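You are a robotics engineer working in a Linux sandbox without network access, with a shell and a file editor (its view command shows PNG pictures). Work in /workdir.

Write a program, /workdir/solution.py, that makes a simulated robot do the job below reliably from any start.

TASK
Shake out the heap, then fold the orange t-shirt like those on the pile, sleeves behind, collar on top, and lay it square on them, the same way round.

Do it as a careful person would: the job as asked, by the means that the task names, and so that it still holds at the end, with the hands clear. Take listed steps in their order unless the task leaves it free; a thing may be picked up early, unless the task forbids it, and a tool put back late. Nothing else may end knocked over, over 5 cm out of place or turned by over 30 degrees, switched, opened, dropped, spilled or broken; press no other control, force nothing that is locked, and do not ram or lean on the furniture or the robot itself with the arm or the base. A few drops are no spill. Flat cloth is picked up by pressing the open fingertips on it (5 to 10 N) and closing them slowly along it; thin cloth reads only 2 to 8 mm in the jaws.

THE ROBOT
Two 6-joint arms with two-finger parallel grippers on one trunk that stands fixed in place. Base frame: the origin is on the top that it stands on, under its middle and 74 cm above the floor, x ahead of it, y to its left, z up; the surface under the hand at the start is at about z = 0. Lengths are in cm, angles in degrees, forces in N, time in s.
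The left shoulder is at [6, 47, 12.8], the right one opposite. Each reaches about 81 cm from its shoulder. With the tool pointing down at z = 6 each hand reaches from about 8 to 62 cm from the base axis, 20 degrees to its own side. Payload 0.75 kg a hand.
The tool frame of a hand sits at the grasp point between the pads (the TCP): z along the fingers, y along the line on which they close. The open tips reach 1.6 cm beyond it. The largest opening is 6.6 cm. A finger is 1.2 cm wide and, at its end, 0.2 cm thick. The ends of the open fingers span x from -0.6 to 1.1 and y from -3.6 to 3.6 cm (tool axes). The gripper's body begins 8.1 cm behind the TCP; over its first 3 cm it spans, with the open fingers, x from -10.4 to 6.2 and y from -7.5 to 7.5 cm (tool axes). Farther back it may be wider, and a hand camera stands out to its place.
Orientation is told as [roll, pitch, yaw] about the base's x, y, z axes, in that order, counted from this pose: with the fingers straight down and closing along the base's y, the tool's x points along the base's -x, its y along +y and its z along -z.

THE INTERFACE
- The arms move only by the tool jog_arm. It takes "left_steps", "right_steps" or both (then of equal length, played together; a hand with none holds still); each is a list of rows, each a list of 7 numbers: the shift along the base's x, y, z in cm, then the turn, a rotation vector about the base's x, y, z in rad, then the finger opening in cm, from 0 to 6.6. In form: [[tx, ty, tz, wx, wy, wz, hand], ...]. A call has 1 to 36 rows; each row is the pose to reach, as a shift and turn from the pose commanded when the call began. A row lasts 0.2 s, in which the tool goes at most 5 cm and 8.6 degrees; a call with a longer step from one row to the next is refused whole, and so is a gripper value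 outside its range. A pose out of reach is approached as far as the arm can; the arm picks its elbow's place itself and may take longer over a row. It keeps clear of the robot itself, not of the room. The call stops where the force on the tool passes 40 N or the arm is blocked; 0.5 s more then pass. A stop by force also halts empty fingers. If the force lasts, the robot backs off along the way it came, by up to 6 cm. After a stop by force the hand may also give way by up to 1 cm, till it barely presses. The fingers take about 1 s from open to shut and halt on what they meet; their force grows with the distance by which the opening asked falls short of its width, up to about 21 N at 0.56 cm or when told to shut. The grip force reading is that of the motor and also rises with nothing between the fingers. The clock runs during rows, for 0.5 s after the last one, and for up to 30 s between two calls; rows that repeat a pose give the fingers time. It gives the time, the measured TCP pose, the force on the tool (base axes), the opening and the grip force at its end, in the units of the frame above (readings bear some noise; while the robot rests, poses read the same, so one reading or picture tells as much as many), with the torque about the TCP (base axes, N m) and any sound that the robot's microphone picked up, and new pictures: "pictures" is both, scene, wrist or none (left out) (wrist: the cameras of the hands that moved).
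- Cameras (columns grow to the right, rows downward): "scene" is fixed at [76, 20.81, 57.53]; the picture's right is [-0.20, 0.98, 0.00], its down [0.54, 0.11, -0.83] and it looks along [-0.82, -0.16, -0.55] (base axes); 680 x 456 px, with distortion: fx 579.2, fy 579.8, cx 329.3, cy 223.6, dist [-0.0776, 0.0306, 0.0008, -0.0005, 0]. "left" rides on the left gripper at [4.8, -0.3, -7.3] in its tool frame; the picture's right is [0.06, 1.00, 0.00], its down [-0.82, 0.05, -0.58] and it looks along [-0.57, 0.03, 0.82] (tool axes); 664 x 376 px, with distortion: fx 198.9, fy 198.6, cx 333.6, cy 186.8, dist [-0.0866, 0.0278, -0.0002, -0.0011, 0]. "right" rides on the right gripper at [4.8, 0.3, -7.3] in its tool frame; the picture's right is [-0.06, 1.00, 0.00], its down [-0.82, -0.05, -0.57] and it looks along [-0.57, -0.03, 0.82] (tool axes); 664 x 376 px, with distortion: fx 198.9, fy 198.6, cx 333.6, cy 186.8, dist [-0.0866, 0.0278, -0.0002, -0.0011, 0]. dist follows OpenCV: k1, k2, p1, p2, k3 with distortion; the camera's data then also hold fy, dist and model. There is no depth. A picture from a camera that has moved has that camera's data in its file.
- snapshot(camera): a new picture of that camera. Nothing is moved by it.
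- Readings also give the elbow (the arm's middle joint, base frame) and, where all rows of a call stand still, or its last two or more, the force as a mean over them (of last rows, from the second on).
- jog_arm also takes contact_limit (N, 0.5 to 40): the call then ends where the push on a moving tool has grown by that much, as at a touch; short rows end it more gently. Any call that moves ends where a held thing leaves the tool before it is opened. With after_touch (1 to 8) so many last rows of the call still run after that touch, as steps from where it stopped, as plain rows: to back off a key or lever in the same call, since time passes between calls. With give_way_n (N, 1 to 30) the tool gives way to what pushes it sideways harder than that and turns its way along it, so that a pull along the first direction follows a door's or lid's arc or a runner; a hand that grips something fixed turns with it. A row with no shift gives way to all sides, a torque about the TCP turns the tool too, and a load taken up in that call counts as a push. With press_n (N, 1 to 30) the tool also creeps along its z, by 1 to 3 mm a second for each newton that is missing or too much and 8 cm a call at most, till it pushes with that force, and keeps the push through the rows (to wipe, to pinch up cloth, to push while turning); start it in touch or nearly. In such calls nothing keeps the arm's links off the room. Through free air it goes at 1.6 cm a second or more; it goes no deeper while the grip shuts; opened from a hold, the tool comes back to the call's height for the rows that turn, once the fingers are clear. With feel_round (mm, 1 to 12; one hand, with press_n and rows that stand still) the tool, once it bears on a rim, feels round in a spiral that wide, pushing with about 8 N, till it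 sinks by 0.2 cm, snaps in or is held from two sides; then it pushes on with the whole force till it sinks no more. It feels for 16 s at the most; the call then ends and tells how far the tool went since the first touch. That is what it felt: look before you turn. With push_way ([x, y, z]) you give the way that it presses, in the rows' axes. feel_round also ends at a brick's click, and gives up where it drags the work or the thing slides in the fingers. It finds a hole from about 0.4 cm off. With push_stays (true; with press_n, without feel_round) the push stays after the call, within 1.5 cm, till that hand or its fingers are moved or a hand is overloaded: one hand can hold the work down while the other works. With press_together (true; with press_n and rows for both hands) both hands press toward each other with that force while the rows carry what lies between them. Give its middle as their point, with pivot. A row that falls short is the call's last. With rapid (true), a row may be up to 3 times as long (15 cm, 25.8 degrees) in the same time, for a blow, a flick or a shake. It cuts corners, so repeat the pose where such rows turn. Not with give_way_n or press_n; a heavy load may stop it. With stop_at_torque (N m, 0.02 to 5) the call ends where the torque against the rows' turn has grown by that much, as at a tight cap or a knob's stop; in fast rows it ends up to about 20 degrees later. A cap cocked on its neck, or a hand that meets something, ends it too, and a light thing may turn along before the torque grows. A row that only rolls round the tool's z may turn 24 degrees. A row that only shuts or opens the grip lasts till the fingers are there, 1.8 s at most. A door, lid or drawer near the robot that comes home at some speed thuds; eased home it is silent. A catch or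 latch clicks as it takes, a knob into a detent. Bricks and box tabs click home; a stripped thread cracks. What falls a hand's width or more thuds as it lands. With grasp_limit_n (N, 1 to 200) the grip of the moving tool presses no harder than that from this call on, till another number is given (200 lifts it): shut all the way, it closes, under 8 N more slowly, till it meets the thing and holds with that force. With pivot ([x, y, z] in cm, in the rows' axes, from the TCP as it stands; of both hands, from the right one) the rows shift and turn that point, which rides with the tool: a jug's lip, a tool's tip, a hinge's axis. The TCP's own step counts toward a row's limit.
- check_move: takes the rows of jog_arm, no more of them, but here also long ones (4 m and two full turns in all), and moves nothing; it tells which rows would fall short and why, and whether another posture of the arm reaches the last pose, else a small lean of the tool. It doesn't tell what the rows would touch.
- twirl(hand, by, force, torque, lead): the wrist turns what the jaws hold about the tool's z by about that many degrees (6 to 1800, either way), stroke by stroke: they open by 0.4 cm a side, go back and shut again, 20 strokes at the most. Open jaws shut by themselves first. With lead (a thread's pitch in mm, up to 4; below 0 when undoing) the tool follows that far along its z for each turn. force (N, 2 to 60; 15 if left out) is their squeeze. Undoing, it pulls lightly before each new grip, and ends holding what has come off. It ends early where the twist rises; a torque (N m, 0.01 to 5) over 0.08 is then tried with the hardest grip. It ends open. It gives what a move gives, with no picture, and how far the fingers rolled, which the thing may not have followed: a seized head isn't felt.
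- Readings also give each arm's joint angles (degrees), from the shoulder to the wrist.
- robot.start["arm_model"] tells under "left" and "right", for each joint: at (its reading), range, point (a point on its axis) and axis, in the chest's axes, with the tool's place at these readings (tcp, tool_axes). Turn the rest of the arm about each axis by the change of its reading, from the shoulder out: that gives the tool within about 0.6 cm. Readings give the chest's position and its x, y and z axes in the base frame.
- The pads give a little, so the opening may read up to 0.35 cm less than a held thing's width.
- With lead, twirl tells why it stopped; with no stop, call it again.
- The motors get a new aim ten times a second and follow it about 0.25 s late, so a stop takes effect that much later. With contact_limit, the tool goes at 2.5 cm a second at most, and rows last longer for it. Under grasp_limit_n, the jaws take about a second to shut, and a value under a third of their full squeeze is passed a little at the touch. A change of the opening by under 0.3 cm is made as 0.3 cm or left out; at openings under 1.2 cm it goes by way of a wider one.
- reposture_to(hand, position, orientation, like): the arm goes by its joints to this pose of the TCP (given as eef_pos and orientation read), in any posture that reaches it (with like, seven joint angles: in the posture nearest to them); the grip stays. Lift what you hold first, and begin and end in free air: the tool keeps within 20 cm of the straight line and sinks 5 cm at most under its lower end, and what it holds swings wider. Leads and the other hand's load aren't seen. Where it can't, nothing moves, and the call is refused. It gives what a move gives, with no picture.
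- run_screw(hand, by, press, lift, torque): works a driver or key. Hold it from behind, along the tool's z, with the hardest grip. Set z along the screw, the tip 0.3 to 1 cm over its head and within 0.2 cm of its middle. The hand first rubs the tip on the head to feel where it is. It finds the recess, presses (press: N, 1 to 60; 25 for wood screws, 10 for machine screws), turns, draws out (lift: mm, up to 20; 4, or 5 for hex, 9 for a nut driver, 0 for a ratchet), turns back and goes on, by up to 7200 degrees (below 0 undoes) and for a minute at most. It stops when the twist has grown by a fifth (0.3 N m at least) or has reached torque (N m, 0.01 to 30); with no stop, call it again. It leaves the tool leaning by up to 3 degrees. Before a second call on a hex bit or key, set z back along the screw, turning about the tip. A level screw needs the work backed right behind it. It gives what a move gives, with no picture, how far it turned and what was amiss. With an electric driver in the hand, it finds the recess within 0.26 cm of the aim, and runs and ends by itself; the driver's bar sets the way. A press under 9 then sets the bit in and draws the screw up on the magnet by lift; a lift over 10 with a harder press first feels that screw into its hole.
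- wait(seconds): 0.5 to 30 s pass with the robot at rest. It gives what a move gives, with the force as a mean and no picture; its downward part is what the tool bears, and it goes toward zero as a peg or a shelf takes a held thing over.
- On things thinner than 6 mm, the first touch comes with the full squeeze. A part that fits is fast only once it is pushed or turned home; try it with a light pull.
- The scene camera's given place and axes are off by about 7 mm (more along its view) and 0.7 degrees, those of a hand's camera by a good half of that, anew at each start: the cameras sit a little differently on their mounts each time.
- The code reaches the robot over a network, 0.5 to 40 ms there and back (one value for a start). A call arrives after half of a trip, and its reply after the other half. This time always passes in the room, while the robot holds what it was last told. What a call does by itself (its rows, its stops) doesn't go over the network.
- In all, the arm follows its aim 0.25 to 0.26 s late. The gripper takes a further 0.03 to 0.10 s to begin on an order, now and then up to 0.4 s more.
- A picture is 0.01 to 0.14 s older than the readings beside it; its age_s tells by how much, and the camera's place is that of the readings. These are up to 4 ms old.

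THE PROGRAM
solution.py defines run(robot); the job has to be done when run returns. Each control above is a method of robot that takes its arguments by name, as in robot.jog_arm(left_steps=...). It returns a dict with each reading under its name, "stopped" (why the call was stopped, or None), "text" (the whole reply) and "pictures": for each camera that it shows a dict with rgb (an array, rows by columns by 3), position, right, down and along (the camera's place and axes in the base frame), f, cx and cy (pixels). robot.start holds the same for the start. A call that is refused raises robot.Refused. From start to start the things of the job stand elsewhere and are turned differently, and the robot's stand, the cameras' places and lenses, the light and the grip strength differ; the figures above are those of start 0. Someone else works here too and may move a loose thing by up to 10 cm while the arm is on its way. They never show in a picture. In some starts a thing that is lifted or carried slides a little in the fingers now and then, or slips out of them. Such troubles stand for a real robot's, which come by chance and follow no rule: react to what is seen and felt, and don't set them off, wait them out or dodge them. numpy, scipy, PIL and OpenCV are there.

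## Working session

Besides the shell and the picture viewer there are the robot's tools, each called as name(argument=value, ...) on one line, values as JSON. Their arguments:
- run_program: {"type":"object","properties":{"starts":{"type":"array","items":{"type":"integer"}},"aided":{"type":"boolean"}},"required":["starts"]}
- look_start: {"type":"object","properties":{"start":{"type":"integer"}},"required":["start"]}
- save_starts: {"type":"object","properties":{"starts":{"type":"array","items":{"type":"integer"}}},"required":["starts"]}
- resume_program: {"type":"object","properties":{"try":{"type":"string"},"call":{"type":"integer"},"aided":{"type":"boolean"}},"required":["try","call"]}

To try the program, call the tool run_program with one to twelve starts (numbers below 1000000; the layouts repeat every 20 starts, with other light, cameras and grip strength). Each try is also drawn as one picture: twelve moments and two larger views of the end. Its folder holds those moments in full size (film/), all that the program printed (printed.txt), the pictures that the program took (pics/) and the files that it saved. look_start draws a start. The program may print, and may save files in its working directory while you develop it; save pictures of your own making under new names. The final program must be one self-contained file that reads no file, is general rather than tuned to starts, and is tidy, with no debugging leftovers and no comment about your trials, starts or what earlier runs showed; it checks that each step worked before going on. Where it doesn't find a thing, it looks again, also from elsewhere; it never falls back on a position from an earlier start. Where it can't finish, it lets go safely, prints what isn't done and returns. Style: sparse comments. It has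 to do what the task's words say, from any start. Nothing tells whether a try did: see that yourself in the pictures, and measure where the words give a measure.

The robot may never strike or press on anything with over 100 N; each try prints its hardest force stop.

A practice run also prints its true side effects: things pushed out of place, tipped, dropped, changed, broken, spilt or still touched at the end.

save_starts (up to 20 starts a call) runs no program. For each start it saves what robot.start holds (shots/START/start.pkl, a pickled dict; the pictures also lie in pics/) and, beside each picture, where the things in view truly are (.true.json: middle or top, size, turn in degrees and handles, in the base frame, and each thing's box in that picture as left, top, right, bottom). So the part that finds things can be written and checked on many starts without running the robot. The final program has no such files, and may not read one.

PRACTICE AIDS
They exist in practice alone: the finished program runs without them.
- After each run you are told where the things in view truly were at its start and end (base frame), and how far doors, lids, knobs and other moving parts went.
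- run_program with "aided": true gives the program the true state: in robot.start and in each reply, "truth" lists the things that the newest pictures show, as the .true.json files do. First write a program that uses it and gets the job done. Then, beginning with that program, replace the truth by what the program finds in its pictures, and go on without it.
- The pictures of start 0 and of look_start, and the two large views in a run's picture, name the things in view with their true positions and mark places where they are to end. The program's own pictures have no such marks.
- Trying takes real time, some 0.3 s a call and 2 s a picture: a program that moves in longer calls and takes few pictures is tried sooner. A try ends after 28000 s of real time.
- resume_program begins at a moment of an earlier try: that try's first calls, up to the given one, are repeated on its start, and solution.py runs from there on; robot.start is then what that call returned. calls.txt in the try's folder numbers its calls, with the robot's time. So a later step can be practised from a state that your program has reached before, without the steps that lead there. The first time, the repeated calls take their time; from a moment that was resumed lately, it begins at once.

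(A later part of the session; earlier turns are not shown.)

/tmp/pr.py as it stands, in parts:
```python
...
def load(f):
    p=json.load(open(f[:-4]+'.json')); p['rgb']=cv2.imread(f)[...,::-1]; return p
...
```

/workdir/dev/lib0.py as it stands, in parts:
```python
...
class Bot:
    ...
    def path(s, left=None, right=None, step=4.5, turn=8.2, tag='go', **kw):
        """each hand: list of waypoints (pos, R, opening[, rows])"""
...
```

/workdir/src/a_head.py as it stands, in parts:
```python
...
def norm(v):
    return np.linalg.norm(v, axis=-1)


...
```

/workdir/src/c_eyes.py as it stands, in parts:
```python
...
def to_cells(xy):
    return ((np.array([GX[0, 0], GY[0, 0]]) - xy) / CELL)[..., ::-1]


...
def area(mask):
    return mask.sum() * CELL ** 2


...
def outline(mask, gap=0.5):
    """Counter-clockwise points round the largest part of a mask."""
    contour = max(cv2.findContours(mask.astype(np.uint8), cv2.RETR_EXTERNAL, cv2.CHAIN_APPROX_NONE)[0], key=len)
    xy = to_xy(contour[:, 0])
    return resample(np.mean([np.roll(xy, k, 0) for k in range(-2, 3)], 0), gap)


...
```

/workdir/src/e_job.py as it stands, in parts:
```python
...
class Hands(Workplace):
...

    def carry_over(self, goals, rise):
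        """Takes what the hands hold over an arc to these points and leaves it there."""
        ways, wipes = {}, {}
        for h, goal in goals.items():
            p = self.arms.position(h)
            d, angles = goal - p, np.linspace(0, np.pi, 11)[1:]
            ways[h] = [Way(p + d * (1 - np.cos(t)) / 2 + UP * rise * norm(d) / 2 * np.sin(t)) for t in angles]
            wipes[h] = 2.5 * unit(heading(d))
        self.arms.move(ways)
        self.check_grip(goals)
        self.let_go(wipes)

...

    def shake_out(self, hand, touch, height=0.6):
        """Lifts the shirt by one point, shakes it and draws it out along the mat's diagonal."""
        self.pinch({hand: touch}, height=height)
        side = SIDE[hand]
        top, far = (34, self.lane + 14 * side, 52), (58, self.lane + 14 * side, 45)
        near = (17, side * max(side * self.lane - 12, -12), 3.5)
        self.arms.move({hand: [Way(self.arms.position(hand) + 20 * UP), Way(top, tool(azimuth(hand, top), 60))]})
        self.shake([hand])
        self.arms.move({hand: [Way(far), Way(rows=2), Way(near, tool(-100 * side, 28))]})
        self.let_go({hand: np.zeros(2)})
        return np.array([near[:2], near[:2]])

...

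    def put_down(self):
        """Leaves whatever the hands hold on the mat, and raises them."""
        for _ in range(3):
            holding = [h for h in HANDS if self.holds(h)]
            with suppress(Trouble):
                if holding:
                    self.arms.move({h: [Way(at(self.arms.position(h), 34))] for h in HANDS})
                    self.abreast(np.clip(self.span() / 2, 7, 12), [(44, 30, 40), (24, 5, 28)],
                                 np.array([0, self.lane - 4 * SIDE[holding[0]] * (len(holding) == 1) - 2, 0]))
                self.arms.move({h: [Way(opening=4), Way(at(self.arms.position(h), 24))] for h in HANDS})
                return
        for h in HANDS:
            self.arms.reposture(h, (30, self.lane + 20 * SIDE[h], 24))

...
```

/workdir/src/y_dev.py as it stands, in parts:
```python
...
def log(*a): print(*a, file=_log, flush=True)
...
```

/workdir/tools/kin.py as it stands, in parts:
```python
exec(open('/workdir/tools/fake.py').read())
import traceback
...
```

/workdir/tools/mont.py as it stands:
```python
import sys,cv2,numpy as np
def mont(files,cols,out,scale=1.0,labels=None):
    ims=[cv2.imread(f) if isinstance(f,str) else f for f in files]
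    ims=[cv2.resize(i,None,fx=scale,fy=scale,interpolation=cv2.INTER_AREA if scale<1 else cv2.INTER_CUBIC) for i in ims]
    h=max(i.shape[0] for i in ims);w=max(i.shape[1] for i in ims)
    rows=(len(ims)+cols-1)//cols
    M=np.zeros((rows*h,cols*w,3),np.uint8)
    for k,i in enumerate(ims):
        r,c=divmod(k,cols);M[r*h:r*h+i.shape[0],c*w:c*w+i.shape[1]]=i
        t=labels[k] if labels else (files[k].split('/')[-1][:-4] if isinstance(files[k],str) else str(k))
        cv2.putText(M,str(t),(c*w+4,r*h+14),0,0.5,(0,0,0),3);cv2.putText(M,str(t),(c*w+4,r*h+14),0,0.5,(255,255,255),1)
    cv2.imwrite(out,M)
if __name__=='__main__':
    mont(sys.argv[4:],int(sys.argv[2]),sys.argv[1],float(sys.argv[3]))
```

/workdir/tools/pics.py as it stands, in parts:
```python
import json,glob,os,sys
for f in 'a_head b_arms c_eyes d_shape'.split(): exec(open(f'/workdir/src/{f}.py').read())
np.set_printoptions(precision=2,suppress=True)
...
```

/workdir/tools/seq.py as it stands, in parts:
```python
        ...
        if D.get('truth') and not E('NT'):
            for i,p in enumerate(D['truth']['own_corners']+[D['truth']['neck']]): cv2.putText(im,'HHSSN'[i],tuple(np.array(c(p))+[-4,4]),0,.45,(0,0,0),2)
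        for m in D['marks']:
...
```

```bash
cd /workdir; for d in $(ls -d runs/034_* | sort -t t -k3 -n); do echo "== $d $(tail -1 $d/calls.txt)"; grep -E 'SURVEY|TROUBLE|CRASH|LAID|REFUSED|stopped' $d/log.txt | sed 's/SURVEY //; s/area //; s/score //' | cut -c1-130; done
```

```text
== runs/034_start0 226 632.7 s snapshot
o009 253 print 0 0.17 [  43.2   13.1 -115.9] flaws 1106 0 (0.19, 10.9)
o018 493 print 32 0.27 [33.   5.3 15.8] flaws 743 0 (0.36, 4.3)
o030 988 print 0 0.59 [ 29.6  -1.5 179.6] flaws 745 0 (0.69, 4.2)
      > stopped in row 6 (left hand): the held thing left the tool; the commanded pose is now the measured one
TROUBLE Trouble('stopped in row 6 (left hand): the held thing left the tool; the commanded pose is now the measured one')
o038 835 print 24 0.31 [  43.5   -2.4 -147.4] flaws 341 0 (0.58, 4.3)
o050 896 print 5 0.52 [ 29.1  -0.6 176. ] flaws 802 0 (0.63, 5.7)
o062 1323 print 0 0.72 [  36.6   -1.  -179.3] flaws 4 0 (0.9, 2.9)
o067 1334 print 0 0.71 [  36.1   -0.2 -180. ] flaws 19 0 (0.89, 2.7)
      > stopped in row 6 (right hand): the held thing left the tool; the commanded pose is now the measured one
TROUBLE Trouble('stopped in row 6 (right hand): the held thing left the tool; the commanded pose is now the measured one')
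o089 333 print 0 0.24 [  37.2    0.9 -135.4] flaws 889 0 (0.24, 6.8)
o098 617 print 0 0.26 [ 30.7  -4.5 159.6] flaws 871 0 (0.44, 4.9)
o110 913 print 32 0.40 [27.9 -2.2 36.9] flaws 307 0 (0.64, 2.8)
o122 1118 print 0 0.61 [ 36.9   2.9 153.8] flaws 305 0 (0.77, 2.8)
o134 1301 print 0 0.66 [ 36.9  -0.1 179.9] flaws 3 0 (0.87, 3.1)
o139 1315 print 0 0.69 [  36.6   -1.2 -179.8] flaws 24 0 (0.89, 3.1)
TROUBLE Trouble('the jaws catch no cloth')
o161 956 print 0 0.39 [38.1  4.2 39.9] flaws 698 1 (0.67, 3.9)
o173 1176 print 0 0.60 [  36.6   -6.1 -155.1] flaws 70 0 (0.8, 3.1)
o185 1316 print 0 0.68 [ 37.1  -1.3 179.7] flaws 14 0 (0.88, 2.6)
o190 1325 print 0 0.66 [ 36.8  -2.  179.3] flaws 34 3 (0.89, 2.4)
TROUBLE Trouble('the jaws catch no cloth')
o212 868 print 0 0.39 [ 39.1  -6.2 -41. ] flaws 747 0 (0.59, 6.6)
TROUBLE Trouble('the shirt could not be spread out flat')
== runs/034_start1 220 624.5 s snapshot
o010 263 print 0 0.18 [14.3 -3.8  0.2] flaws 1014 0 (0.19, 10.9)
o019 450 print 3 0.26 [ 36.5 -19.  117.5] flaws 686 2 (0.32, 4.9)
o031 871 print 43 0.36 [ 26.6  -0.2 -74.7] flaws 332 0 (0.6, 4.1)
o043 1318 print 0 0.57 [ 39.5   1.7 -65.5] flaws 39 16 (0.88, 2.1)
o055 883 print 23 0.35 [ 35.    6.6 -77.1] flaws 380 0 (0.6, 4.4)
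o067 888 print 0 0.30 [ 37.3   3.9 172.5] flaws 357 0 (0.6, 3.4)
o079 993 print 0 0.40 [39.9  0.8 -3.4] flaws 130 0 (0.67, 4.6)
o091 885 print 12 0.30 [  36.5   -5.1 -172. ] flaws 422 0 (0.61, 4.3)
TROUBLE Trouble('a pose is out of reach')
o098 884 print 11 0.30 [  36.5   -5.2 -171.7] flaws 423 0 (0.61, 4.3)
o110 892 print 0 0.35 [ 37.8  -5.3 -84.1] flaws 699 0 (0.61, 4.9)
o122 864 print 0 0.30 [ 30.6   5.7 -65. ] flaws 368 0 (0.59, 5.6)
o134 746 print 29 0.37 [ 34.9   4.7 -79.9] flaws 454 0 (0.51, 5.3)
o146 711 print 0 0.31 [36.9 -7.  66.2] flaws 402 0 (0.49, 5.9)
o158 772 print 21 0.31 [ 35.2   2.9 -73.9] flaws 399 0 (0.53, 5.0)
o170 659 print 0 0.28 [37.5 -1.4 74. ] flaws 923 0 (0.46, 5.0)
o182 1094 print 0 0.43 [34.6 -4.5 63.2] flaws 97 0 (0.74, 3.7)
o194 1036 print 0 0.51 [  29.4   -0.5 -178.9] flaws 703 0 (0.71, 3.3)
o206 1328 print 41 0.72 [  36.1    0.4 -179.6] flaws 0 0 (0.89, 3.6)
TROUBLE Trouble('the shirt could not be spread out flat')
== runs/034_start3 158 364.2 s snapshot
o009 264 print 0 0.17 [ 25.1  12.6 139.4] flaws 1230 0 (0.19, 10.2)
o018 504 print 0 0.31 [  40.7    9.2 -113.1] flaws 663 0 (0.36, 4.6)
TROUBLE Trouble('a pose is out of reach')
o025 503 print 0 0.31 [  40.6    9.2 -113.2] flaws 665 0 (0.36, 4.6)
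TROUBLE Trouble('a pose is out of reach')
o032 503 print 0 0.32 [  40.6    9.2 -112.9] flaws 666 0 (0.36, 4.6)
TROUBLE Trouble('a pose is out of reach')
o039 503 print 0 0.32 [  40.7    9.2 -113.1] flaws 662 0 (0.36, 4.6)
TROUBLE Trouble('a pose is out of reach')
o046 502 print 0 0.31 [  40.6    9.2 -112.8] flaws 662 0 (0.36, 4.6)
TROUBLE Trouble('a pose is out of reach')
o053 503 print 0 0.31 [  40.7    9.1 -113.1] flaws 661 0 (0.36, 4.6)
TROUBLE Trouble('a pose is out of reach')
o060 502 print 0 0.31 [  40.7    9.2 -113. ] flaws 661 0 (0.36, 4.6)
TROUBLE Trouble('a pose is out of reach')
o067 503 print 0 0.31 [  40.6    9.2 -113.1] flaws 666 0 (0.36, 4.6)
TROUBLE Trouble('a pose is out of reach')
o074 505 print 0 0.31 [  40.8    9.1 -113. ] flaws 661 0 (0.36, 4.6)
TROUBLE Trouble('a pose is out of reach')
o081 502 print 0 0.31 [  40.6    9.1 -113. ] flaws 666 0 (0.36, 4.6)
TROUBLE Trouble('a pose is out of reach')
o088 503 print 0 0.31 [  40.7    9.1 -113. ] flaws 664 0 (0.36, 4.6)
TROUBLE Trouble('a pose is out of reach')
o095 503 print 0 0.31 [  40.6    9.2 -112.8] flaws 666 0 (0.36, 4.6)
TROUBLE Trouble('a pose is out of reach')
o102 503 print 0 0.31 [  40.7    9.1 -113.3] flaws 663 0 (0.36, 4.6)
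TROUBLE Trouble('a pose is out of reach')
o109 502 print 0 0.31 [  40.7    9.1 -113.4] flaws 665 0 (0.36, 4.6)
TROUBLE Trouble('a pose is out of reach')
o116 503 print 0 0.31 [  40.7    9.2 -113.2] flaws 664 0 (0.36, 4.6)
TROUBLE Trouble('a pose is out of reach')
o123 503 print 0 0.31 [  40.8    9.1 -113. ] flaws 664 0 (0.36, 4.6)
TROUBLE Trouble('a pose is out of reach')
o130 503 print 0 0.31 [  40.7    9.1 -113.2] flaws 664 0 (0.36, 4.6)
TROUBLE Trouble('a pose is out of reach')
o137 502 print 0 0.31 [  40.6    9.2 -113. ] flaws 666 0 (0.36, 4.6)
TROUBLE Trouble('a pose is out of reach')
o144 503 print 0 0.31 [  40.7    9.2 -112.9] flaws 664 0 (0.36, 4.6)
TROUBLE Trouble('a pose is out of reach')
o151 503 print 0 0.31 [  40.6    9.1 -113.2] flaws 666 0 (0.36, 4.6)
TROUBLE Trouble('a pose is out of reach')
== runs/034_start5 190 533.4 s snapshot
o010 275 print 0 0.18 [42.7 14.  48.9] flaws 1234 0 (0.19, 10.2)
o019 449 print 10 0.24 [  28.     3.6 -156.8] flaws 1079 0 (0.33, 5.0)
      > stopped in row 5 (right hand): the held thing left the tool; the commanded pose is now the measured one
TROUBLE Trouble('stopped in row 5 (right hand): the held thing left the tool; the commanded pose is now the measured one')
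o027 431 print 7 0.21 [ 22.7  -4.6 -19.6] flaws 822 0 (0.31, 6.2)
o036 536 print 0 0.29 [ 39.1 -13.  111.8] flaws 609 0 (0.38, 4.9)
o048 1266 print 21 0.63 [ 30.3  -0.9 173.1] flaws 199 0 (0.84, 3.7)
o060 1326 print 0 0.83 [33.1  0.3  0.9] flaws 0 0 (0.89, 2.5)
o065 1353 print 0 0.75 [33.   0.8  2.5] flaws 44 0 (0.91, 2.4)
o077 1367 print 0 0.72 [33.8  0.   1.4] flaws 0 0 (0.92, 2.2)
o082 1382 print 0 0.75 [33.7  0.3  0.6] flaws 10 0 (0.92, 3.0)
o108 720 print 0 [31.7  0.4  1. ] [42.  18.6] fill 0.92 (0.49, 4.2)
o115 373 print 0 [41.2  0.4  1. ] [22.  18.6] fill 0.92 (0.26, 4.6)
o120 378 print 0 [31.8 -6.  -0.3] [22.8 18. ] fill 0.92 (0.26, 4.6)
o125 373 print 0 [30.6 -7.1  9.5] [18.5 22.3] fill 0.91 (0.26, 4.7)
o130 363 print 0 [30.2 -7.3 27.1] [23.1 17.8] fill 0.88 (0.25, 4.6)
o135 373 print 0 [30.6 -6.9 10.9] [23.4 17.9] fill 0.89 (0.26, 4.4)
LAID (array([-1.2,  0.6]), np.float64(1.1501068334344193), Block(pose=array([29.2, 19. , -6.7]), length=22.206926345825195, width=
== runs/034_start10 207 639.5 s snapshot
o009 253 print 0 0.19 [ 14.9 -10.   71.3] flaws 1128 0 (0.19, 10.2)
o018 650 print 14 0.27 [ 32.4   5.7 -60. ] flaws 560 8 (0.46, 4.5)
o030 556 print 9 0.22 [  20.9   -6.  -114.9] flaws 878 0 (0.4, 4.4)
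      > stopped in row 2 (left hand): the held thing left the tool; the commanded pose is now the measured one
TROUBLE Trouble('stopped in row 2 (left hand): the held thing left the tool; the commanded pose is now the measured one')
o037 570 print 10 0.24 [  21.3   -5.5 -118.3] flaws 885 0 (0.41, 4.3)
o046 378 print 28 0.24 [35.3 15.3 50. ] flaws 1137 0 (0.27, 6.3)
o055 475 print 0 0.25 [ 33.5  -6.7 -16.2] flaws 1053 0 (0.33, 5.7)
o064 532 print 10 0.30 [ 29.8   9.5 -57.6] flaws 652 0 (0.38, 5.4)
o076 629 print 11 0.32 [ 19.3  -0.9 -20. ] flaws 579 6 (0.45, 4.2)
o088 691 print 13 0.39 [ 21.7  -0.7 -25. ] flaws 527 0 (0.49, 4.0)
o100 998 print 0 0.45 [ 36.9  -2.9 -77.4] flaws 258 0 (0.68, 4.2)
      > stopped in row 5 (left hand): the held thing left the tool; the commanded pose is now the measured one
TROUBLE Trouble('stopped in row 5 (left hand): the held thing left the tool; the commanded pose is now the measured one')
o108 544 print 2 0.31 [38.2 -1.3 93. ] flaws 1016 0 (0.38, 5.1)
      > stopped in row 5 (right hand): the held thing left the tool; the commanded pose is now the measured one
TROUBLE Trouble('stopped in row 5 (right hand): the held thing left the tool; the commanded pose is now the measured one')
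o116 536 print 2 0.32 [37.7 -1.3 93.9] flaws 1027 0 (0.38, 5.1)
o125 580 print 0 0.30 [  37.9    8.3 -109.3] flaws 570 0 (0.41, 4.9)
o137 463 print 0 0.24 [ 15.4  -3.  -54.5] flaws 649 0 (0.33, 5.3)
o146 527 print 16 0.26 [ 31.5  -8.5 161.3] flaws 979 0 (0.37, 6.9)
o158 658 print 5 0.27 [ 21.3  -4.9 133.4] flaws 852 0 (0.46, 5.8)
o170 914 print 0 0.39 [ 30.2  -0.7 -51.1] flaws 240 0 (0.62, 4.7)
      > stopped in row 6 (left hand): the held thing left the tool; the commanded pose is now the measured one
TROUBLE Trouble('stopped in row 6 (left hand): the held thing left the tool; the commanded pose is now the measured one')
o178 545 print 18 0.31 [ 23.3  -9.3 167. ] flaws 999 0 (0.38, 5.4)
o187 421 print 8 0.25 [ 23.2 -11.6  38.2] flaws 672 0 (0.3, 6.1)
o196 432 print 0 0.27 [  33.3   14.3 -122.3] flaws 685 0 (0.3, 7.1)
TROUBLE Trouble('the shirt could not be spread out flat')
== runs/034_start11 219 634.6 s snapshot
o009 244 print 0 0.18 [ 15.2 -10.3  69.9] flaws 1133 0 (0.19, 10.2)
o018 624 print 7 0.29 [ 39.6 -10.1  40.7] flaws 475 0 (0.44, 5.3)
o030 929 print 3 0.47 [  27.7   -4.7 -179.3] flaws 774 6 (0.65, 3.9)
o042 985 print 0 0.36 [ 35.   -6.2 179.2] flaws 303 0 (0.69, 3.6)
o054 993 print 0 0.39 [ 38.   -1.1 147.5] flaws 273 0 (0.69, 3.7)
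o066 952 print 22 0.34 [32.1 -4.7 -2. ] flaws 189 1 (0.65, 4.6)
o078 1004 print 0 0.35 [  44.3   -0.6 -110.1] flaws 152 0 (0.69, 4.3)
o090 1005 print 0 0.39 [ 41.6  -7.5 107.7] flaws 258 0 (0.69, 4.7)
o102 1069 print 0 0.46 [ 37.1   1.4 -70.8] flaws 200 5 (0.75, 3.6)
o114 1102 print 0 0.45 [ 30.7  -0.2 -70.2] flaws 186 9 (0.76, 3.7)
o126 1157 print 0 0.47 [ 31.1  -1.9 -71.4] flaws 143 10 (0.8, 3.0)
TROUBLE Trouble('a pose is out of reach')
o133 1156 print 0 0.47 [ 31.2  -1.9 -71.4] flaws 143 9 (0.8, 3.0)
o145 1136 print 0 0.51 [ 32.2  -3.1 -75.4] flaws 92 0 (0.78, 2.8)
o157 1106 print 0 0.43 [ 27.9  -5.8 174.3] flaws 173 0 (0.75, 5.2)
o169 1122 print 0 0.41 [ 32.8  -5.3 -71.5] flaws 129 0 (0.77, 4.0)
o181 1072 print 0 0.44 [ 28.2  -7.3 -80.2] flaws 463 0 (0.74, 3.4)
o193 1238 print 27 0.56 [ 36.5  -6.9 -75.6] flaws 25 0 (0.85, 3.6)
o205 953 print 0 0.31 [  37.1   -1.5 -179.8] flaws 332 0 (0.66, 4.0)
TROUBLE Trouble('the shirt could not be spread out flat')
== runs/034_start14 247 632.5 s snapshot
o009 254 print 1 0.17 [  38.2    9.5 -173.4] flaws 1090 0 (0.19, 10.9)
o018 396 print 0 0.20 [ 36.2   5.4 -44.9] flaws 916 0 (0.29, 5.7)
o030 577 print 0 0.27 [ 22.7  -0.8 107.4] flaws 867 0 (0.43, 4.8)
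o039 613 print 0 0.25 [  28.5   -4.7 -179.8] flaws 942 2 (0.44, 4.9)
o051 841 print 0 0.37 [ 28.2  -1.6 -42. ] flaws 323 0 (0.61, 3.7)
o063 1010 print 27 0.39 [39.7 -7.4  1.9] flaws 254 0 (0.7, 4.5)
TROUBLE Trouble('a pose is out of reach')
o070 1008 print 27 0.39 [39.7 -7.4  1.9] flaws 260 0 (0.7, 4.5)
o082 762 print 0 0.36 [41.  -5.3 -0.3] flaws 807 0 (0.54, 6.7)
o094 907 print 24 0.36 [ 31.4  -0.6 -58.3] flaws 240 0 (0.65, 4.9)
o106 877 print 0 0.36 [ 26.8  -3.3 -45. ] flaws 278 0 (0.62, 3.8)
o118 1017 print 28 0.40 [41.5 -7.2  1.9] flaws 256 0 (0.71, 4.1)
TROUBLE Trouble('a pose is out of reach')
o125 1014 print 28 0.40 [41.5 -7.2  2. ] flaws 270 0 (0.71, 4.1)
      > stopped in row 6 (right hand): the held thing left the tool; the commanded pose is now the measured one
TROUBLE Trouble('stopped in row 6 (right hand): the held thing left the tool; the commanded pose is now the measured one')
TROUBLE Trouble('a pose is out of reach')
o157 391 print 0 0.22 [  46.5  -17.9 -122.5] flaws 1101 0 (0.29, 6.3)
o166 523 print 14 0.32 [ 25.9 -12.7  51.5] flaws 665 0 (0.38, 4.4)
o178 629 print 1 0.36 [  21.    -8.5 -120.4] flaws 884 0 (0.46, 3.6)
o190 1157 print 28 0.54 [ 37.   -3.1 -72.1] flaws 84 0 (0.8, 3.8)
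o202 1132 print 0 0.53 [ 31.4  -0.2 -59.4] flaws 117 0 (0.78, 4.2)
o214 865 print 26 0.31 [  35.3   -9.4 -160.6] flaws 469 0 (0.6, 6.0)
      > stopped in row 6 (right hand): the held thing left the tool; the commanded pose is now the measured one
TROUBLE Trouble('stopped in row 6 (right hand): the held thing left the tool; the commanded pose is now the measured one')
TROUBLE Trouble('a pose is out of reach')
TROUBLE Trouble('a pose is out of reach')
== runs/034_start15 227 637.7 s snapshot
o010 258 print 0 0.19 [14.9 -9.4 71.3] flaws 1122 0 (0.19, 10.2)
o019 535 print 6 0.25 [ 38.5 -13.1 113.6] flaws 609 0 (0.38, 5.8)
o031 767 print 20 0.43 [ 23.3  -1.8 -31.9] flaws 437 0 (0.54, 4.6)
o043 1197 print 0 0.58 [ 35.7  -4.2 -75. ] flaws 77 0 (0.8, 4.0)
o055 982 print 24 0.39 [ 33.3   1.3 -72.4] flaws 281 0 (0.66, 4.4)
o067 962 print 0 0.40 [ 34.7  -1.3 -69.4] flaws 178 0 (0.65, 4.7)
o079 1129 print 28 0.45 [ 32.7  -0.2 -60.3] flaws 98 0 (0.75, 4.1)
o091 1091 print 0 0.40 [  35.9   -3.6 -138.9] flaws 88 0 (0.72, 4.5)
o103 1235 print 0 0.42 [ 31.6  -5.3 -69.5] flaws 127 5 (0.82, 2.8)
o115 1296 print 0 0.46 [ 32.8  -3.8 -72.6] flaws 54 4 (0.86, 3.0)
o127 1036 print 28 0.43 [ 33.3   2.5 -72.4] flaws 218 0 (0.68, 4.4)
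o139 1127 print 0 0.51 [  37.4   -4.9 -140.9] flaws 95 0 (0.76, 3.9)
TROUBLE Trouble('a pose is out of reach')
o146 1127 print 0 0.51 [  37.4   -4.8 -140.6] flaws 98 0 (0.76, 3.9)
TROUBLE Trouble('a pose is out of reach')
o153 1127 print 0 0.51 [  37.4   -4.9 -140.5] flaws 97 0 (0.76, 3.9)
o165 984 print 24 0.44 [ 30.5  -1.6 -52.6] flaws 212 0 (0.66, 4.1)
o177 1044 print 0 0.42 [ 29.7  -4.3 -53.2] flaws 168 0 (0.7, 6.0)
o189 1039 print 24 0.41 [ 29.4  -5.  -55.2] flaws 193 1 (0.69, 4.2)
o201 1014 print 0 0.39 [ 30.   -4.3 -56. ] flaws 175 0 (0.68, 5.2)
o213 1010 print 29 0.41 [ 28.5  -3.6 -55.2] flaws 221 0 (0.67, 3.4)
TROUBLE Trouble('the shirt could not be spread out flat')
== runs/034_start16 224 644.5 s snapshot
o010 246 print 0 0.17 [  38.6    9.8 -177.7] flaws 1116 0 (0.19, 10.9)
o019 410 print 0 0.24 [ 37.1   4.6 139.3] flaws 1124 0 (0.32, 4.6)
      > stopped in row 6 (right hand): the held thing left the tool; the commanded pose is now the measured one
TROUBLE Trouble('stopped in row 6 (right hand): the held thing left the tool; the commanded pose is now the measured one')
o027 603 print 0 0.31 [  23.6  -10.  -176.3] flaws 956 0 (0.45, 5.9)
TROUBLE Trouble('the jaws catch no cloth')
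o039 605 print 0 0.31 [44.8 -9.6 -1.4] flaws 951 0 (0.45, 5.9)
TROUBLE Trouble('the jaws catch no cloth')
o051 605 print 0 0.31 [44.8 -9.6 -1.4] flaws 954 0 (0.45, 5.9)
o060 516 print 0 0.27 [ 34.6 -13.4 -19.6] flaws 728 0 (0.4, 5.4)
TROUBLE Trouble('the jaws catch no cloth')
o072 507 print 0 0.26 [ 34.9 -13.1 -19. ] flaws 737 0 (0.39, 5.3)
      > stopped in row 6 (left hand): the held thing left the tool; the commanded pose is now the measured one
TROUBLE Trouble('stopped in row 6 (left hand): the held thing left the tool; the commanded pose is now the measured one')
o080 503 print 0 0.28 [ 25.  -15.7  45.2] flaws 612 0 (0.39, 4.8)
o092 830 print 0 0.53 [ 26.4  -7.  177.1] flaws 829 0 (0.61, 4.2)
o104 1209 print 30 0.58 [36.7 -8.3 -4.7] flaws 30 0 (0.87, 3.0)
o116 1249 print 0 0.66 [ 37.4  -6.5 178.4] flaws 24 0 (0.9, 2.6)
o121 1274 print 0 0.70 [  37.1   -7.2 -179.6] flaws 51 0 (0.92, 3.0)
o133 1209 print 0 0.55 [  38.3   -6.7 -179.6] flaws 12 0 (0.85, 2.9)
o138 1230 print 0 0.54 [  37.9   -6.5 -178.4] flaws 33 0 (0.87, 2.6)
o154 1195 print 0 0.61 [  31.8   -6.2 -178.9] flaws 255 0 (0.86, 3.2)
o166 1266 print 0 0.66 [ 36.9  -6.7 178.3] flaws 8 0 (0.9, 2.5)
o171 1284 print 0 0.65 [ 36.2  -7.9 179.7] flaws 35 1 (0.92, 2.2)
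o183 1220 print 0 0.58 [  37.2   -7.2 -178.1] flaws 31 0 (0.87, 3.3)
o188 1254 print 0 0.59 [ 37.   -6.1 180. ] flaws 50 0 (0.89, 3.0)
o200 1066 print 0 0.46 [37.3 -1.7 12.9] flaws 295 0 (0.78, 4.1)
o212 1316 print 26 0.69 [35.1 -4.4 72.9] flaws 25 0 (0.94, 2.9)
TROUBLE Trouble('the jaws catch no cloth')
== runs/034_start17 220 635.2 s snapshot
o009 248 print 0 0.19 [15.4 -9.7 72.2] flaws 1130 0 (0.19, 10.2)
o018 542 print 3 0.27 [ 39.6 -10.9  35. ] flaws 700 0 (0.38, 5.1)
TROUBLE Trouble('a pose is out of reach')
o025 538 print 2 0.27 [ 39.5 -11.1  34.8] flaws 718 0 (0.38, 5.1)
o037 883 print 15 0.48 [ 25.4  -0.6 -35.4] flaws 331 0 (0.62, 3.6)
o049 1095 print 0 0.47 [  38.8   -2.8 -139.6] flaws 112 0 (0.76, 4.1)
o061 860 print 13 0.35 [25.1 -7.2 38.8] flaws 327 0 (0.61, 3.9)
o073 1061 print 0 0.46 [ 37.9   1.9 154.6] flaws 223 0 (0.74, 4.0)
o085 958 print 0 0.38 [  27.8   -4.3 -159.3] flaws 424 0 (0.67, 4.2)
o097 963 print 0 0.39 [  26.4   -5.3 -162. ] flaws 438 0 (0.67, 4.3)
o109 1108 print 20 0.42 [39.6 -4.9 -2.6] flaws 177 0 (0.76, 3.4)
o121 1093 print 0 0.39 [ 36.3  -2.9 177.8] flaws 188 1 (0.75, 3.2)
o133 1162 print 0 0.52 [  40.3   -4.4 -176. ] flaws 59 0 (0.8, 3.0)
o138 1204 print 0 0.54 [  40.1   -5.4 -174.7] flaws 57 0 (0.83, 3.0)
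o150 1058 print 0 0.36 [  38.9   -4.6 -155.8] flaws 109 0 (0.74, 3.3)
o162 1096 print 0 0.45 [  28.6   -5.4 -163.2] flaws 171 0 (0.76, 3.7)
o174 1160 print 0 0.47 [ 36.2  -2.8 178.8] flaws 77 0 (0.79, 3.7)
      > stopped in row 6 (right hand): the held thing left the tool; the commanded pose is now the measured one
TROUBLE Trouble('stopped in row 6 (right hand): the held thing left the tool; the commanded pose is now the measured one')
o182 659 print 0 0.30 [41.9 -4.3  0.5] flaws 879 0 (0.46, 5.7)
o194 979 print 0 0.36 [39.  -0.2 -1.3] flaws 308 0 (0.68, 3.5)
o206 985 print 0 0.35 [ 32.   -4.8 149.7] flaws 148 0 (0.68, 3.7)
TROUBLE Trouble('the shirt could not be spread out flat')
== runs/034_start18 214 626.7 s snapshot
o010 268 print 0 0.17 [35.2 12.6 48.9] flaws 1230 0 (0.19, 10.2)
      > stopped in row 6 (right hand): the held thing left the tool; the commanded pose is now the measured one
TROUBLE Trouble('stopped in row 6 (right hand): the held thing left the tool; the commanded pose is now the measured one')
o018 369 print 0 0.21 [35.6  2.3 80.7] flaws 1150 0 (0.27, 6.6)
o027 565 print 0 0.28 [ 32.9 -12.  -15.8] flaws 746 0 (0.4, 5.3)
o039 865 print 0 0.40 [24.9 -6.7 41.4] flaws 331 0 (0.6, 3.6)
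o051 1085 print 32 0.45 [ 36.6  -2.6 152.1] flaws 173 0 (0.74, 3.1)
o063 1089 print 0 0.48 [ 38.7  -1.6 172.2] flaws 300 0 (0.74, 4.1)
      > stopped in row 6 (right hand): the held thing left the tool; the commanded pose is now the measured one
TROUBLE Trouble('stopped in row 6 (right hand): the held thing left the tool; the commanded pose is now the measured one')
o071 596 print 0 0.29 [ 22.8  -9.1 171.5] flaws 1012 16 (0.43, 6.2)
o080 523 print 0 0.30 [ 27.7 -10.6 165.2] flaws 1022 0 (0.38, 5.4)
o092 888 print 0 0.41 [ 26.4  -3.9 -37.4] flaws 309 0 (0.61, 4.7)
o104 981 print 33 0.39 [ 31.5  -5.1 -57. ] flaws 196 0 (0.67, 3.9)
      > stopped in row 6 (left hand): the held thing left the tool; the commanded pose is now the measured one
TROUBLE Trouble('stopped in row 6 (left hand): the held thing left the tool; the commanded pose is now the measured one')
o112 428 print 0 0.33 [ 19.6 -10.2 171.7] flaws 1130 0 (0.32, 6.4)
o121 504 print 0 0.27 [ 36.4   1.5 140.2] flaws 1010 0 (0.36, 5.9)
o133 1107 print 0 0.54 [  27.6  -11.7 -104.5] flaws 163 0 (0.75, 3.1)
o145 1345 print 0 0.70 [  36.8  -10.4 -175.1] flaws 1 0 (0.9, 2.8)
o150 1342 print 0 0.68 [  36.5  -10.9 -174. ] flaws 13 0 (0.9, 2.6)
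o176 629 print 0 [ 38.5 -10.6   4.8] [42.5 16.9] fill 0.88 (0.44, 4.6)
o183 317 print 0 [ 28.9 -11.8   7.3] [21.3 17.3] fill 0.86 (0.23, 7.1)
LAID (array([-0.2,  0. ]), np.float64(0.3716187486549174), Block(pose=array([ 30.9,  13.7, -13.2]), length=21.613500595092773, wid
== runs/034_start19 226 656.9 s snapshot
o010 259 print 1 0.18 [  38.8    9.2 -174.7] flaws 1077 0 (0.19, 10.9)
o019 387 print 0 0.21 [ 35.2   5.5 146.1] flaws 1099 0 (0.29, 4.9)
o031 505 print 0 0.24 [ 20.4  -1.2 109.9] flaws 963 3 (0.37, 5.0)
o040 566 print 0 0.32 [ 28.7 -14.1  49.7] flaws 604 4 (0.41, 4.5)
      > stopped in row 5 (left hand): the held thing left the tool; the commanded pose is now the measured one
TROUBLE Trouble('stopped in row 5 (left hand): the held thing left the tool; the commanded pose is now the measured one')
o048 333 print 24 0.20 [25.4  9.2 -1.9] flaws 1000 1 (0.25, 6.7)
o057 478 print 11 0.29 [ 41.  -11.8  35.2] flaws 801 0 (0.35, 4.3)
o069 845 print 17 0.48 [ 22.4  -2.4 113.7] flaws 662 0 (0.59, 2.9)
o081 1300 print 0 0.68 [37.9 -4.7 72.3] flaws 0 1 (0.89, 2.9)
o094 1183 print 0 0.52 [32.8 -0.8  3.1] flaws 10 0 (0.8, 2.9)
o099 1268 print 0 0.59 [33.4 -1.1  2.8] flaws 5 0 (0.86, 2.8)
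      > stopped in row 6 (right hand): the held thing left the tool; the commanded pose is now the measured one
TROUBLE Trouble('stopped in row 6 (right hand): the held thing left the tool; the commanded pose is now the measured one')
o122 475 print 0 0.28 [ 33.2 -25.2  89.6] flaws 608 0 (0.34, 6.9)
o131 474 print 0 0.25 [ 27.9  -9.6 148.3] flaws 994 0 (0.34, 5.6)
o143 598 print 2 0.34 [ 19.3  -3.2 134. ] flaws 964 0 (0.43, 4.8)
o152 522 print 0 0.31 [ 30.8 -14.   50.1] flaws 635 2 (0.37, 5.1)
o164 828 print 0 0.41 [ 26.2  -2.6 -36.8] flaws 359 0 (0.59, 3.5)
o176 1038 print 19 0.44 [  38.2   -6.4 -148.3] flaws 236 0 (0.72, 2.8)
o188 931 print 0 0.41 [ 39.7  -9.5 -26.5] flaws 454 0 (0.63, 3.5)
o200 1002 print 0 0.35 [41.3 -2.2 -3.2] flaws 216 0 (0.67, 4.0)
o212 985 print 13 0.44 [ 33.3  -5.6 174.7] flaws 606 0 (0.68, 3.8)
TROUBLE Trouble('the shirt could not be spread out flat')
```

```bash
cd /workdir; for d in $(ls -d runs/034_* | sort -t t -k3 -n); do grep -B1 'held thing left' $d/log.txt | grep '^#' | sed "s/^/${d#runs/034_} /" | cut -c1-150; done; K=1,11,15 B=10 python3 tools/seq.py '034*' 0.62
```

```text
start0 #32 [pinch] t=99.2 r=924 n=8 l [48.8 11.3  1.7] [ -2   0 -90] F[ 2 -2  4] w0.88 | r [ 49.4 -14.2   1.8] [ 2 -1 91] F[2 1 3] w0.94
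start0 #83 [pinch] t=252.4 r=2602 n=8 r [ 29.8 -18.1   1.8] [ 1 -1  0] F[1 1 4] w0.84
start5 #21 [pinch] t=58.6 r=444 n=8 l [49.6  6.8  1.8] [  -1   11 -162] F[-3  3  1] w1.6 | r [ 17.  -12.3   2. ] [ 1 -1 30] F[0 0 6] w1.73
start10 #33 [pinch] t=97.7 r=882 n=2 l [38.5  1.4  2.7] [1 0 6] F[ 2 -4  0] w0.06
start10 #102 [pinch] t=311.1 r=3264 n=8 l [20.8  5.1  1.6] [  0   0 -18] F[0 1 1] w1.6 | r [60.7 -8.4  1.6] [  1 -37  72] F[-1 -1  2] w1.83
start10 #110 [pinch] t=332.6 r=3489 n=8 r [ 52.3 -20.5   1.9] [  1  -1 -41] F[3 2 4] w1.7
start10 #172 [pinch] t=529.6 r=5542 n=8 l [18.8 13.9  1.6] [  0   0 -18] F[ 0 -2  2] w0.88 | r [52.1  3.7  1.5] [  0 -43  78] F[-3 -3  2] w0.82
start14 #127 [pinch] t=372.3 r=3490 n=8 l [52.6  9.3  1.8] [ -1  12 180] F[-4  3  0] w0.82 | r [20.4  5.5  2. ] [ 0 11  5] F[2 3 4] w0.79
start14 #216 [pinch] t=591.5 r=5757 n=8 l [48.3  7.9  1.8] [  -1   -1 -174] F[-5  6  1] w0.9 | r [20.1  6.   2. ] [ 1 12  6] F[2 3 4] w0.74
start16 #21 [pinch] t=58.1 r=475 n=8 l [17.2  5.7  1.7] [ -1  11 -42] F[0 0 4] w0.91 | r [ 43.8 -19.5   1.4] [  1  -1 138] F[1 0 5] w0.7
start16 #74 [pinch] t=201.3 r=1647 n=8 l [19.   7.4  1.6] [ -1   0 -36] F[-1  0  0] w0.77 | r [ 55.8 -17.4   1.7] [  1  11 144] F[-2 -2  1] w0.94
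start17 #176 [pinch] t=511.9 r=5134 n=8 l [19.2  0.1  2.2] [ -2  -8 -78] F[-2  3  2] w0.91 | r [ 31.6 -20.1   1.8] [  1  -9 120] F[-1  0  1] w0.79
start18 #12 [pinch] t=25.5 r=142 n=8 r [ 32.2 -12.2   1.6] [ 0 -1 54] F[-2 -1  0] w0.96
start18 #65 [pinch] t=195.8 r=2134 n=8 l [33.7 12.7  2.1] [  -2   -8 -138] F[0 2 2] w0.85 | r [18.3 -2.2  1.9] [ 1 -8 89] F[-1 -3  4] w0.89
start18 #106 [pinch] t=331.0 r=3776 n=8 l [17.6  7.6  2.1] [ -1  -1 -18] F[0 0 2] w0.89 | r [54.1 -1.8  1.8] [  2 -31  78] F[-2 -1  2] w0.89
start19 #42 [pinch] t=114.4 r=1130 n=8 l [16.3  8.1  1.7] [  0  12 -42] F[1 0 3] w1.73 | r [ 50.6 -20.    1.8] [  1  -1 139] F[3 2 3] w1.73
start19 #116 [pinch] t=340.3 r=3547 n=8 r [ 41.5 -18.3   2. ] [ 0 -1  6] F[0 0 5] w0.83
```

View /workdir/v/a.png

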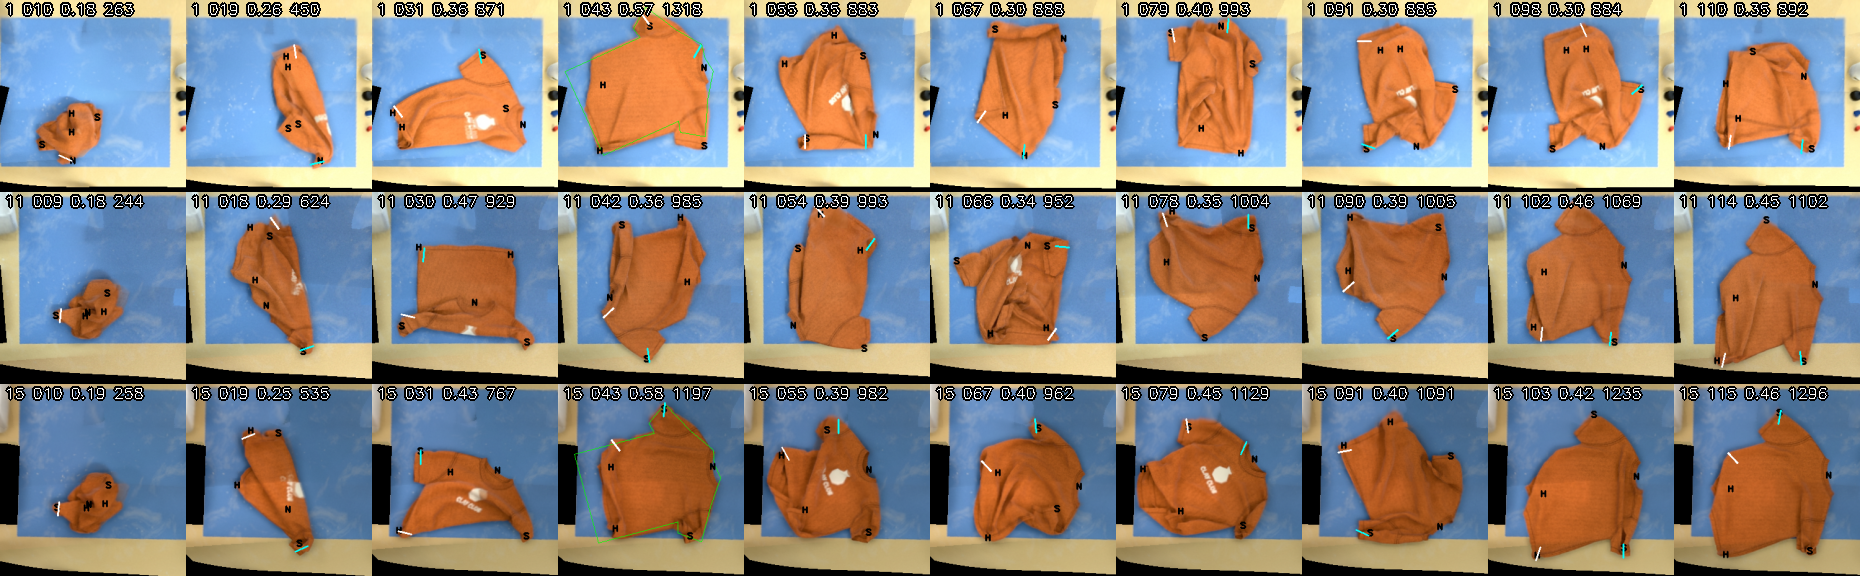

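```bash
cd /workdir; K=10,14,17,19 B=20 COLS=10 python3 tools/seq.py '034*' 0.62
```

```text
(no output)
```

View /workdir/v/a.png

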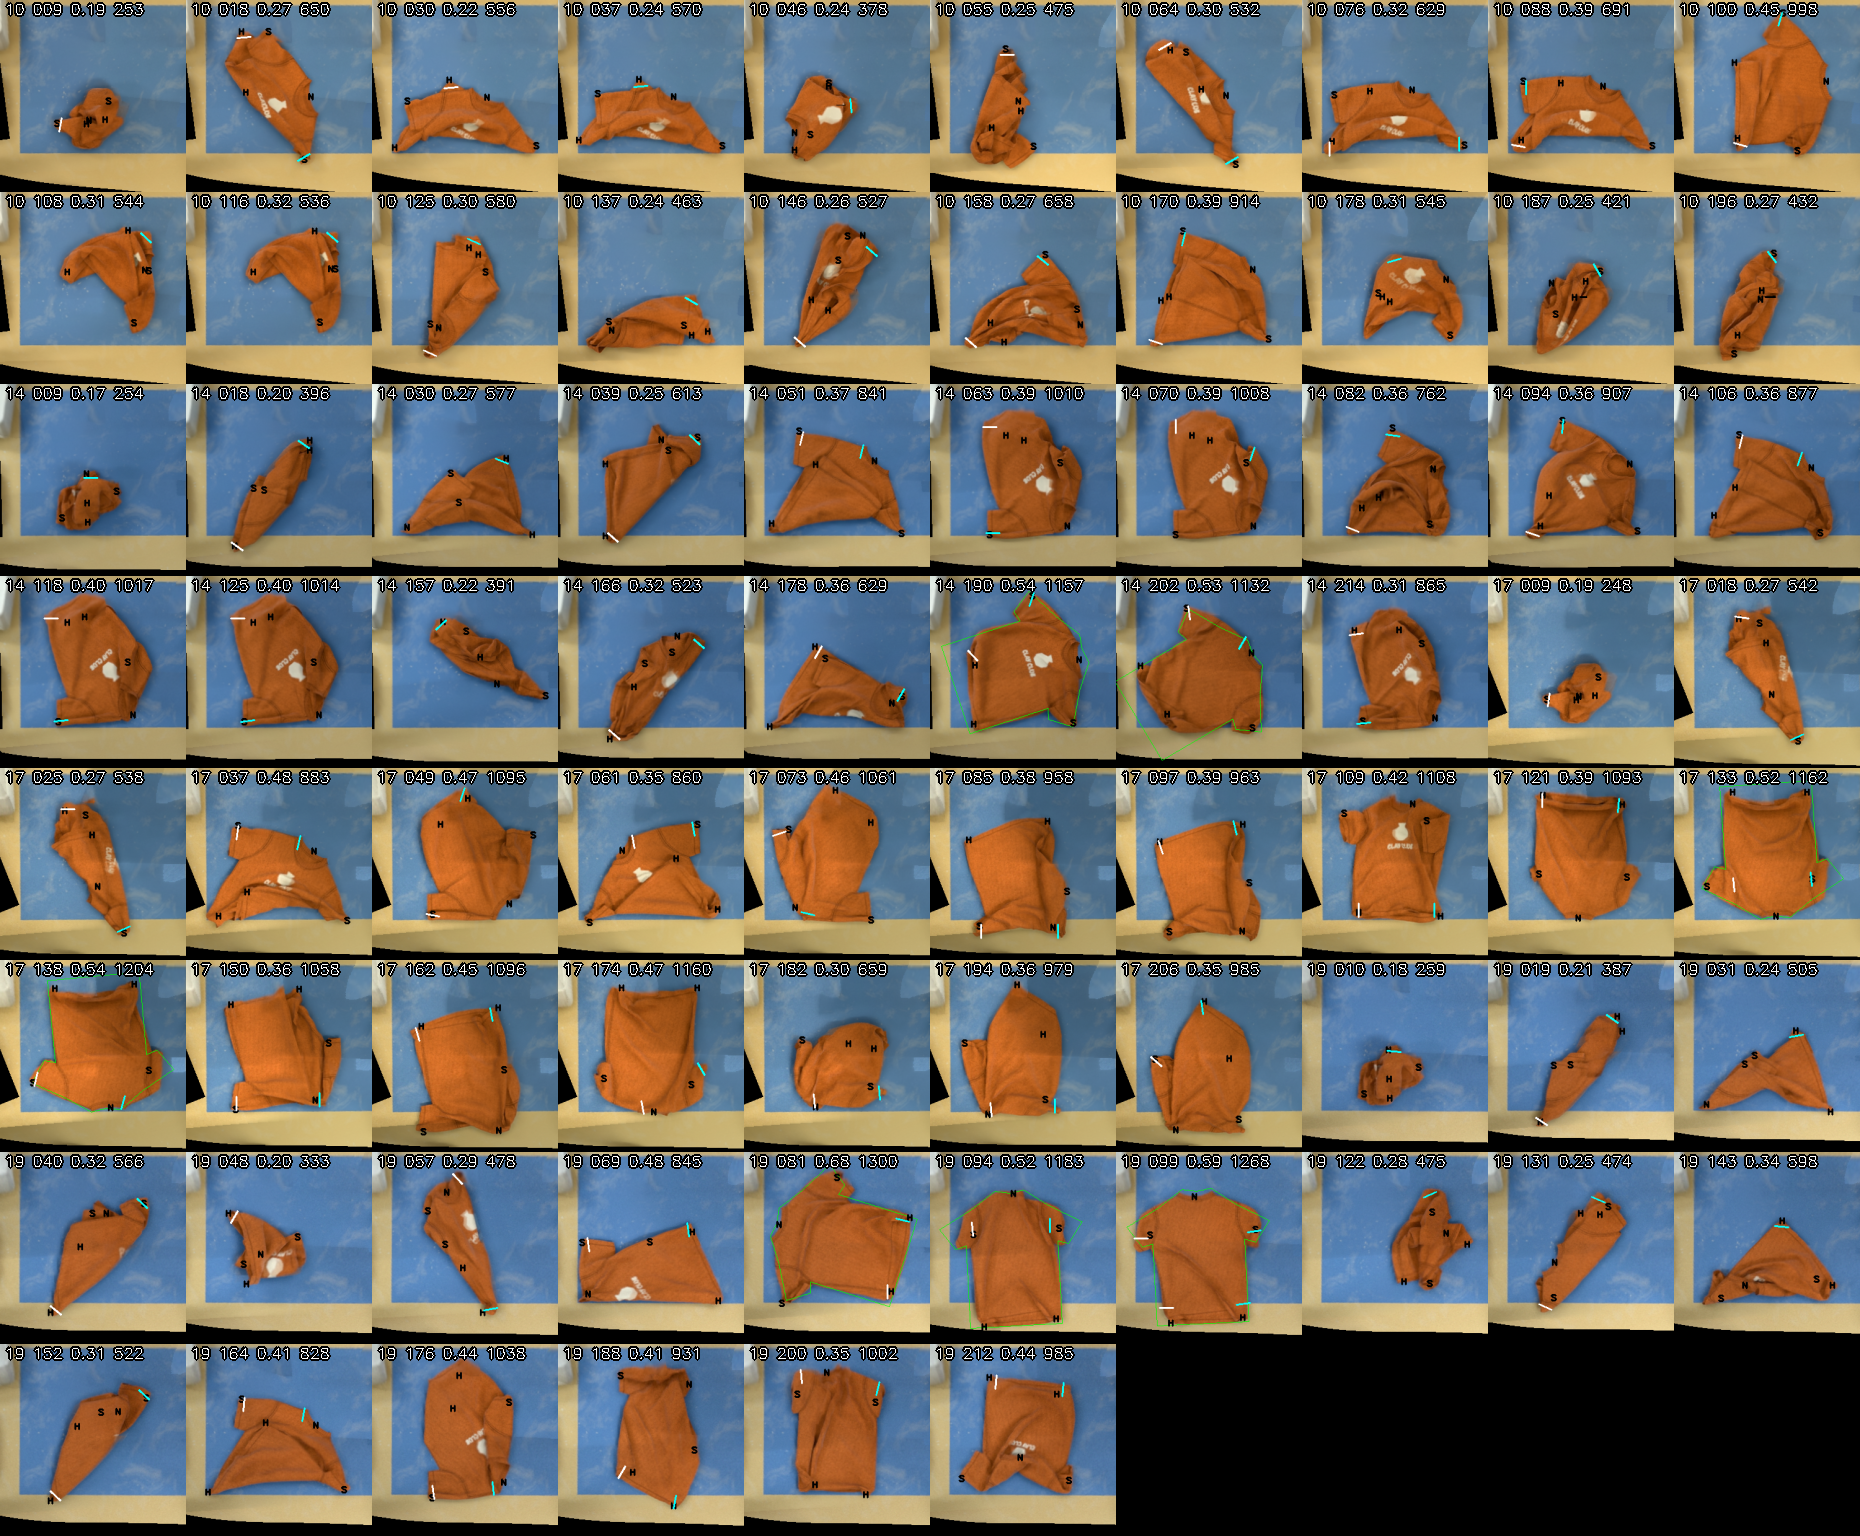

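```bash
cd /workdir; cat > tools/data.py <<'E'
import sys,glob,pickle,os,re
sys.path[:0]=['/workdir/tools']
from mont import mont
for f in 'a_head b_arms c_eyes d_shape'.split(): exec(open(f'/workdir/src/{f}.py').read())
def surveys(pat):
    out=[]
    for d in sorted(glob.glob('/workdir/runs/'+pat),key=lambda s:(s.split('_start')[0],int(s.split('start')[1]))):
        held=None; prev=None; kind=None
        for l in open(d+'/log.txt'):
            m=re.match(r'#\d+ \[(\w+)\]',l)
            if m and m.group(1) in('spread','shake_out','put_down','stroke','carry_over'):
                P=[np.array(x.split(),float) for x in re.findall(r'[lr] \[([^\]]*)\] \[',l)]
                held=np.array(P)[:,:2]; kind=m.group(1)
            if l.startswith('SURVEY'):
                n=l.split()[1]; D=pickle.load(open(f'{d}/{n}.pkl','rb'))
                if D['score'] and D['truth']:
                    D.update(name=d.split('/')[-1].replace('_start','.')[1:]+' '+n[1:],file=f'{d}/{n}.png',held=held,kind=kind,prev=prev)
                    D['K']=np.array(D['truth']['own_corners']+[D['truth']['neck']])[:,:2]
                    if prev is not None: prev['next']=D
                    out.append(D); prev=D
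                held=None; kind=None
    return out
def label(D,p,r=6.5):
    d=norm(D['K']-p); d[4]-=2.5; i=d.argmin()
    return int(i) if d[i]<r else -1
def pair(D):
    a,b=[label(D,p) for p in D['held']]
    s=''.join(sorted('HHSSN?'[i] for i in (a,b)))
    if s=='HS': s='HSside' if a+b==3 else 'HSdiag'
    return s
def inside(D):
    o=outline(D['mask']); return np.array([norm(o-k).min() for k in D['K']])
def tile(D,extra=None,flip=False):
    im=cv2.imread(D['file']); c=lambda p: tuple(int(v) for v in np.round(to_cells(np.array(p[:2],float))))
    if extra: extra(im,c)
    for i,p in enumerate(D['K']): cv2.putText(im,'HHSSN'[i],tuple(np.array(c(p))+[-5,5]),0,.55,(0,0,0),2)
    y0=c([0,D['lane']])[0]; return im[35:320,y0-145:y0+145]
E
cat > /tmp/g.py <<'E'
exec(open('/workdir/tools/data.py').read())
S=[D for D in surveys('0[23][94]_*') if D['kind']=='spread']
from collections import defaultdict
G=defaultdict(list)
for D in S: G[pair(D)].append(D)
for k,v in sorted(G.items()):
    sp=[norm(D['held'][0]-D['held'][1]) for D in v]; I=np.array([inside(D) for D in v])
    print(k,len(v),'span',np.round(np.percentile(sp,[5,50,95])),'area',np.round(np.percentile([area(D['mask']) for D in v],[5,50,95])),'HH clean %.2f SS clean %.2f'%((I[:,:2].max(1)<2.5).mean(),(I[:,2:4].max(1)<2.5).mean()))
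L=sum([G[k] for k in sys.argv[1:]],[])
mont([tile(D) for D in L],12,'/workdir/v/a.png',.52,['%s %.0f'%(D['name'],norm(D['held'][0]-D['held'][1])) for D in L])
E
python3 /tmp/g.py SS HSdiag HN
```

```text
Traceback (most recent call last):
  File "/tmp/g.py", line 2, in <module>
    S=[D for D in surveys('0[23][94]_*') if D['kind']=='spread']
                  ~~~~~~~^^^^^^^^^^^^^^^
  File "<string>", line 15, in surveys
FileNotFoundError: [Errno 2] No such file or directory: '/workdir/runs/024_start3/flipped.pkl'
```

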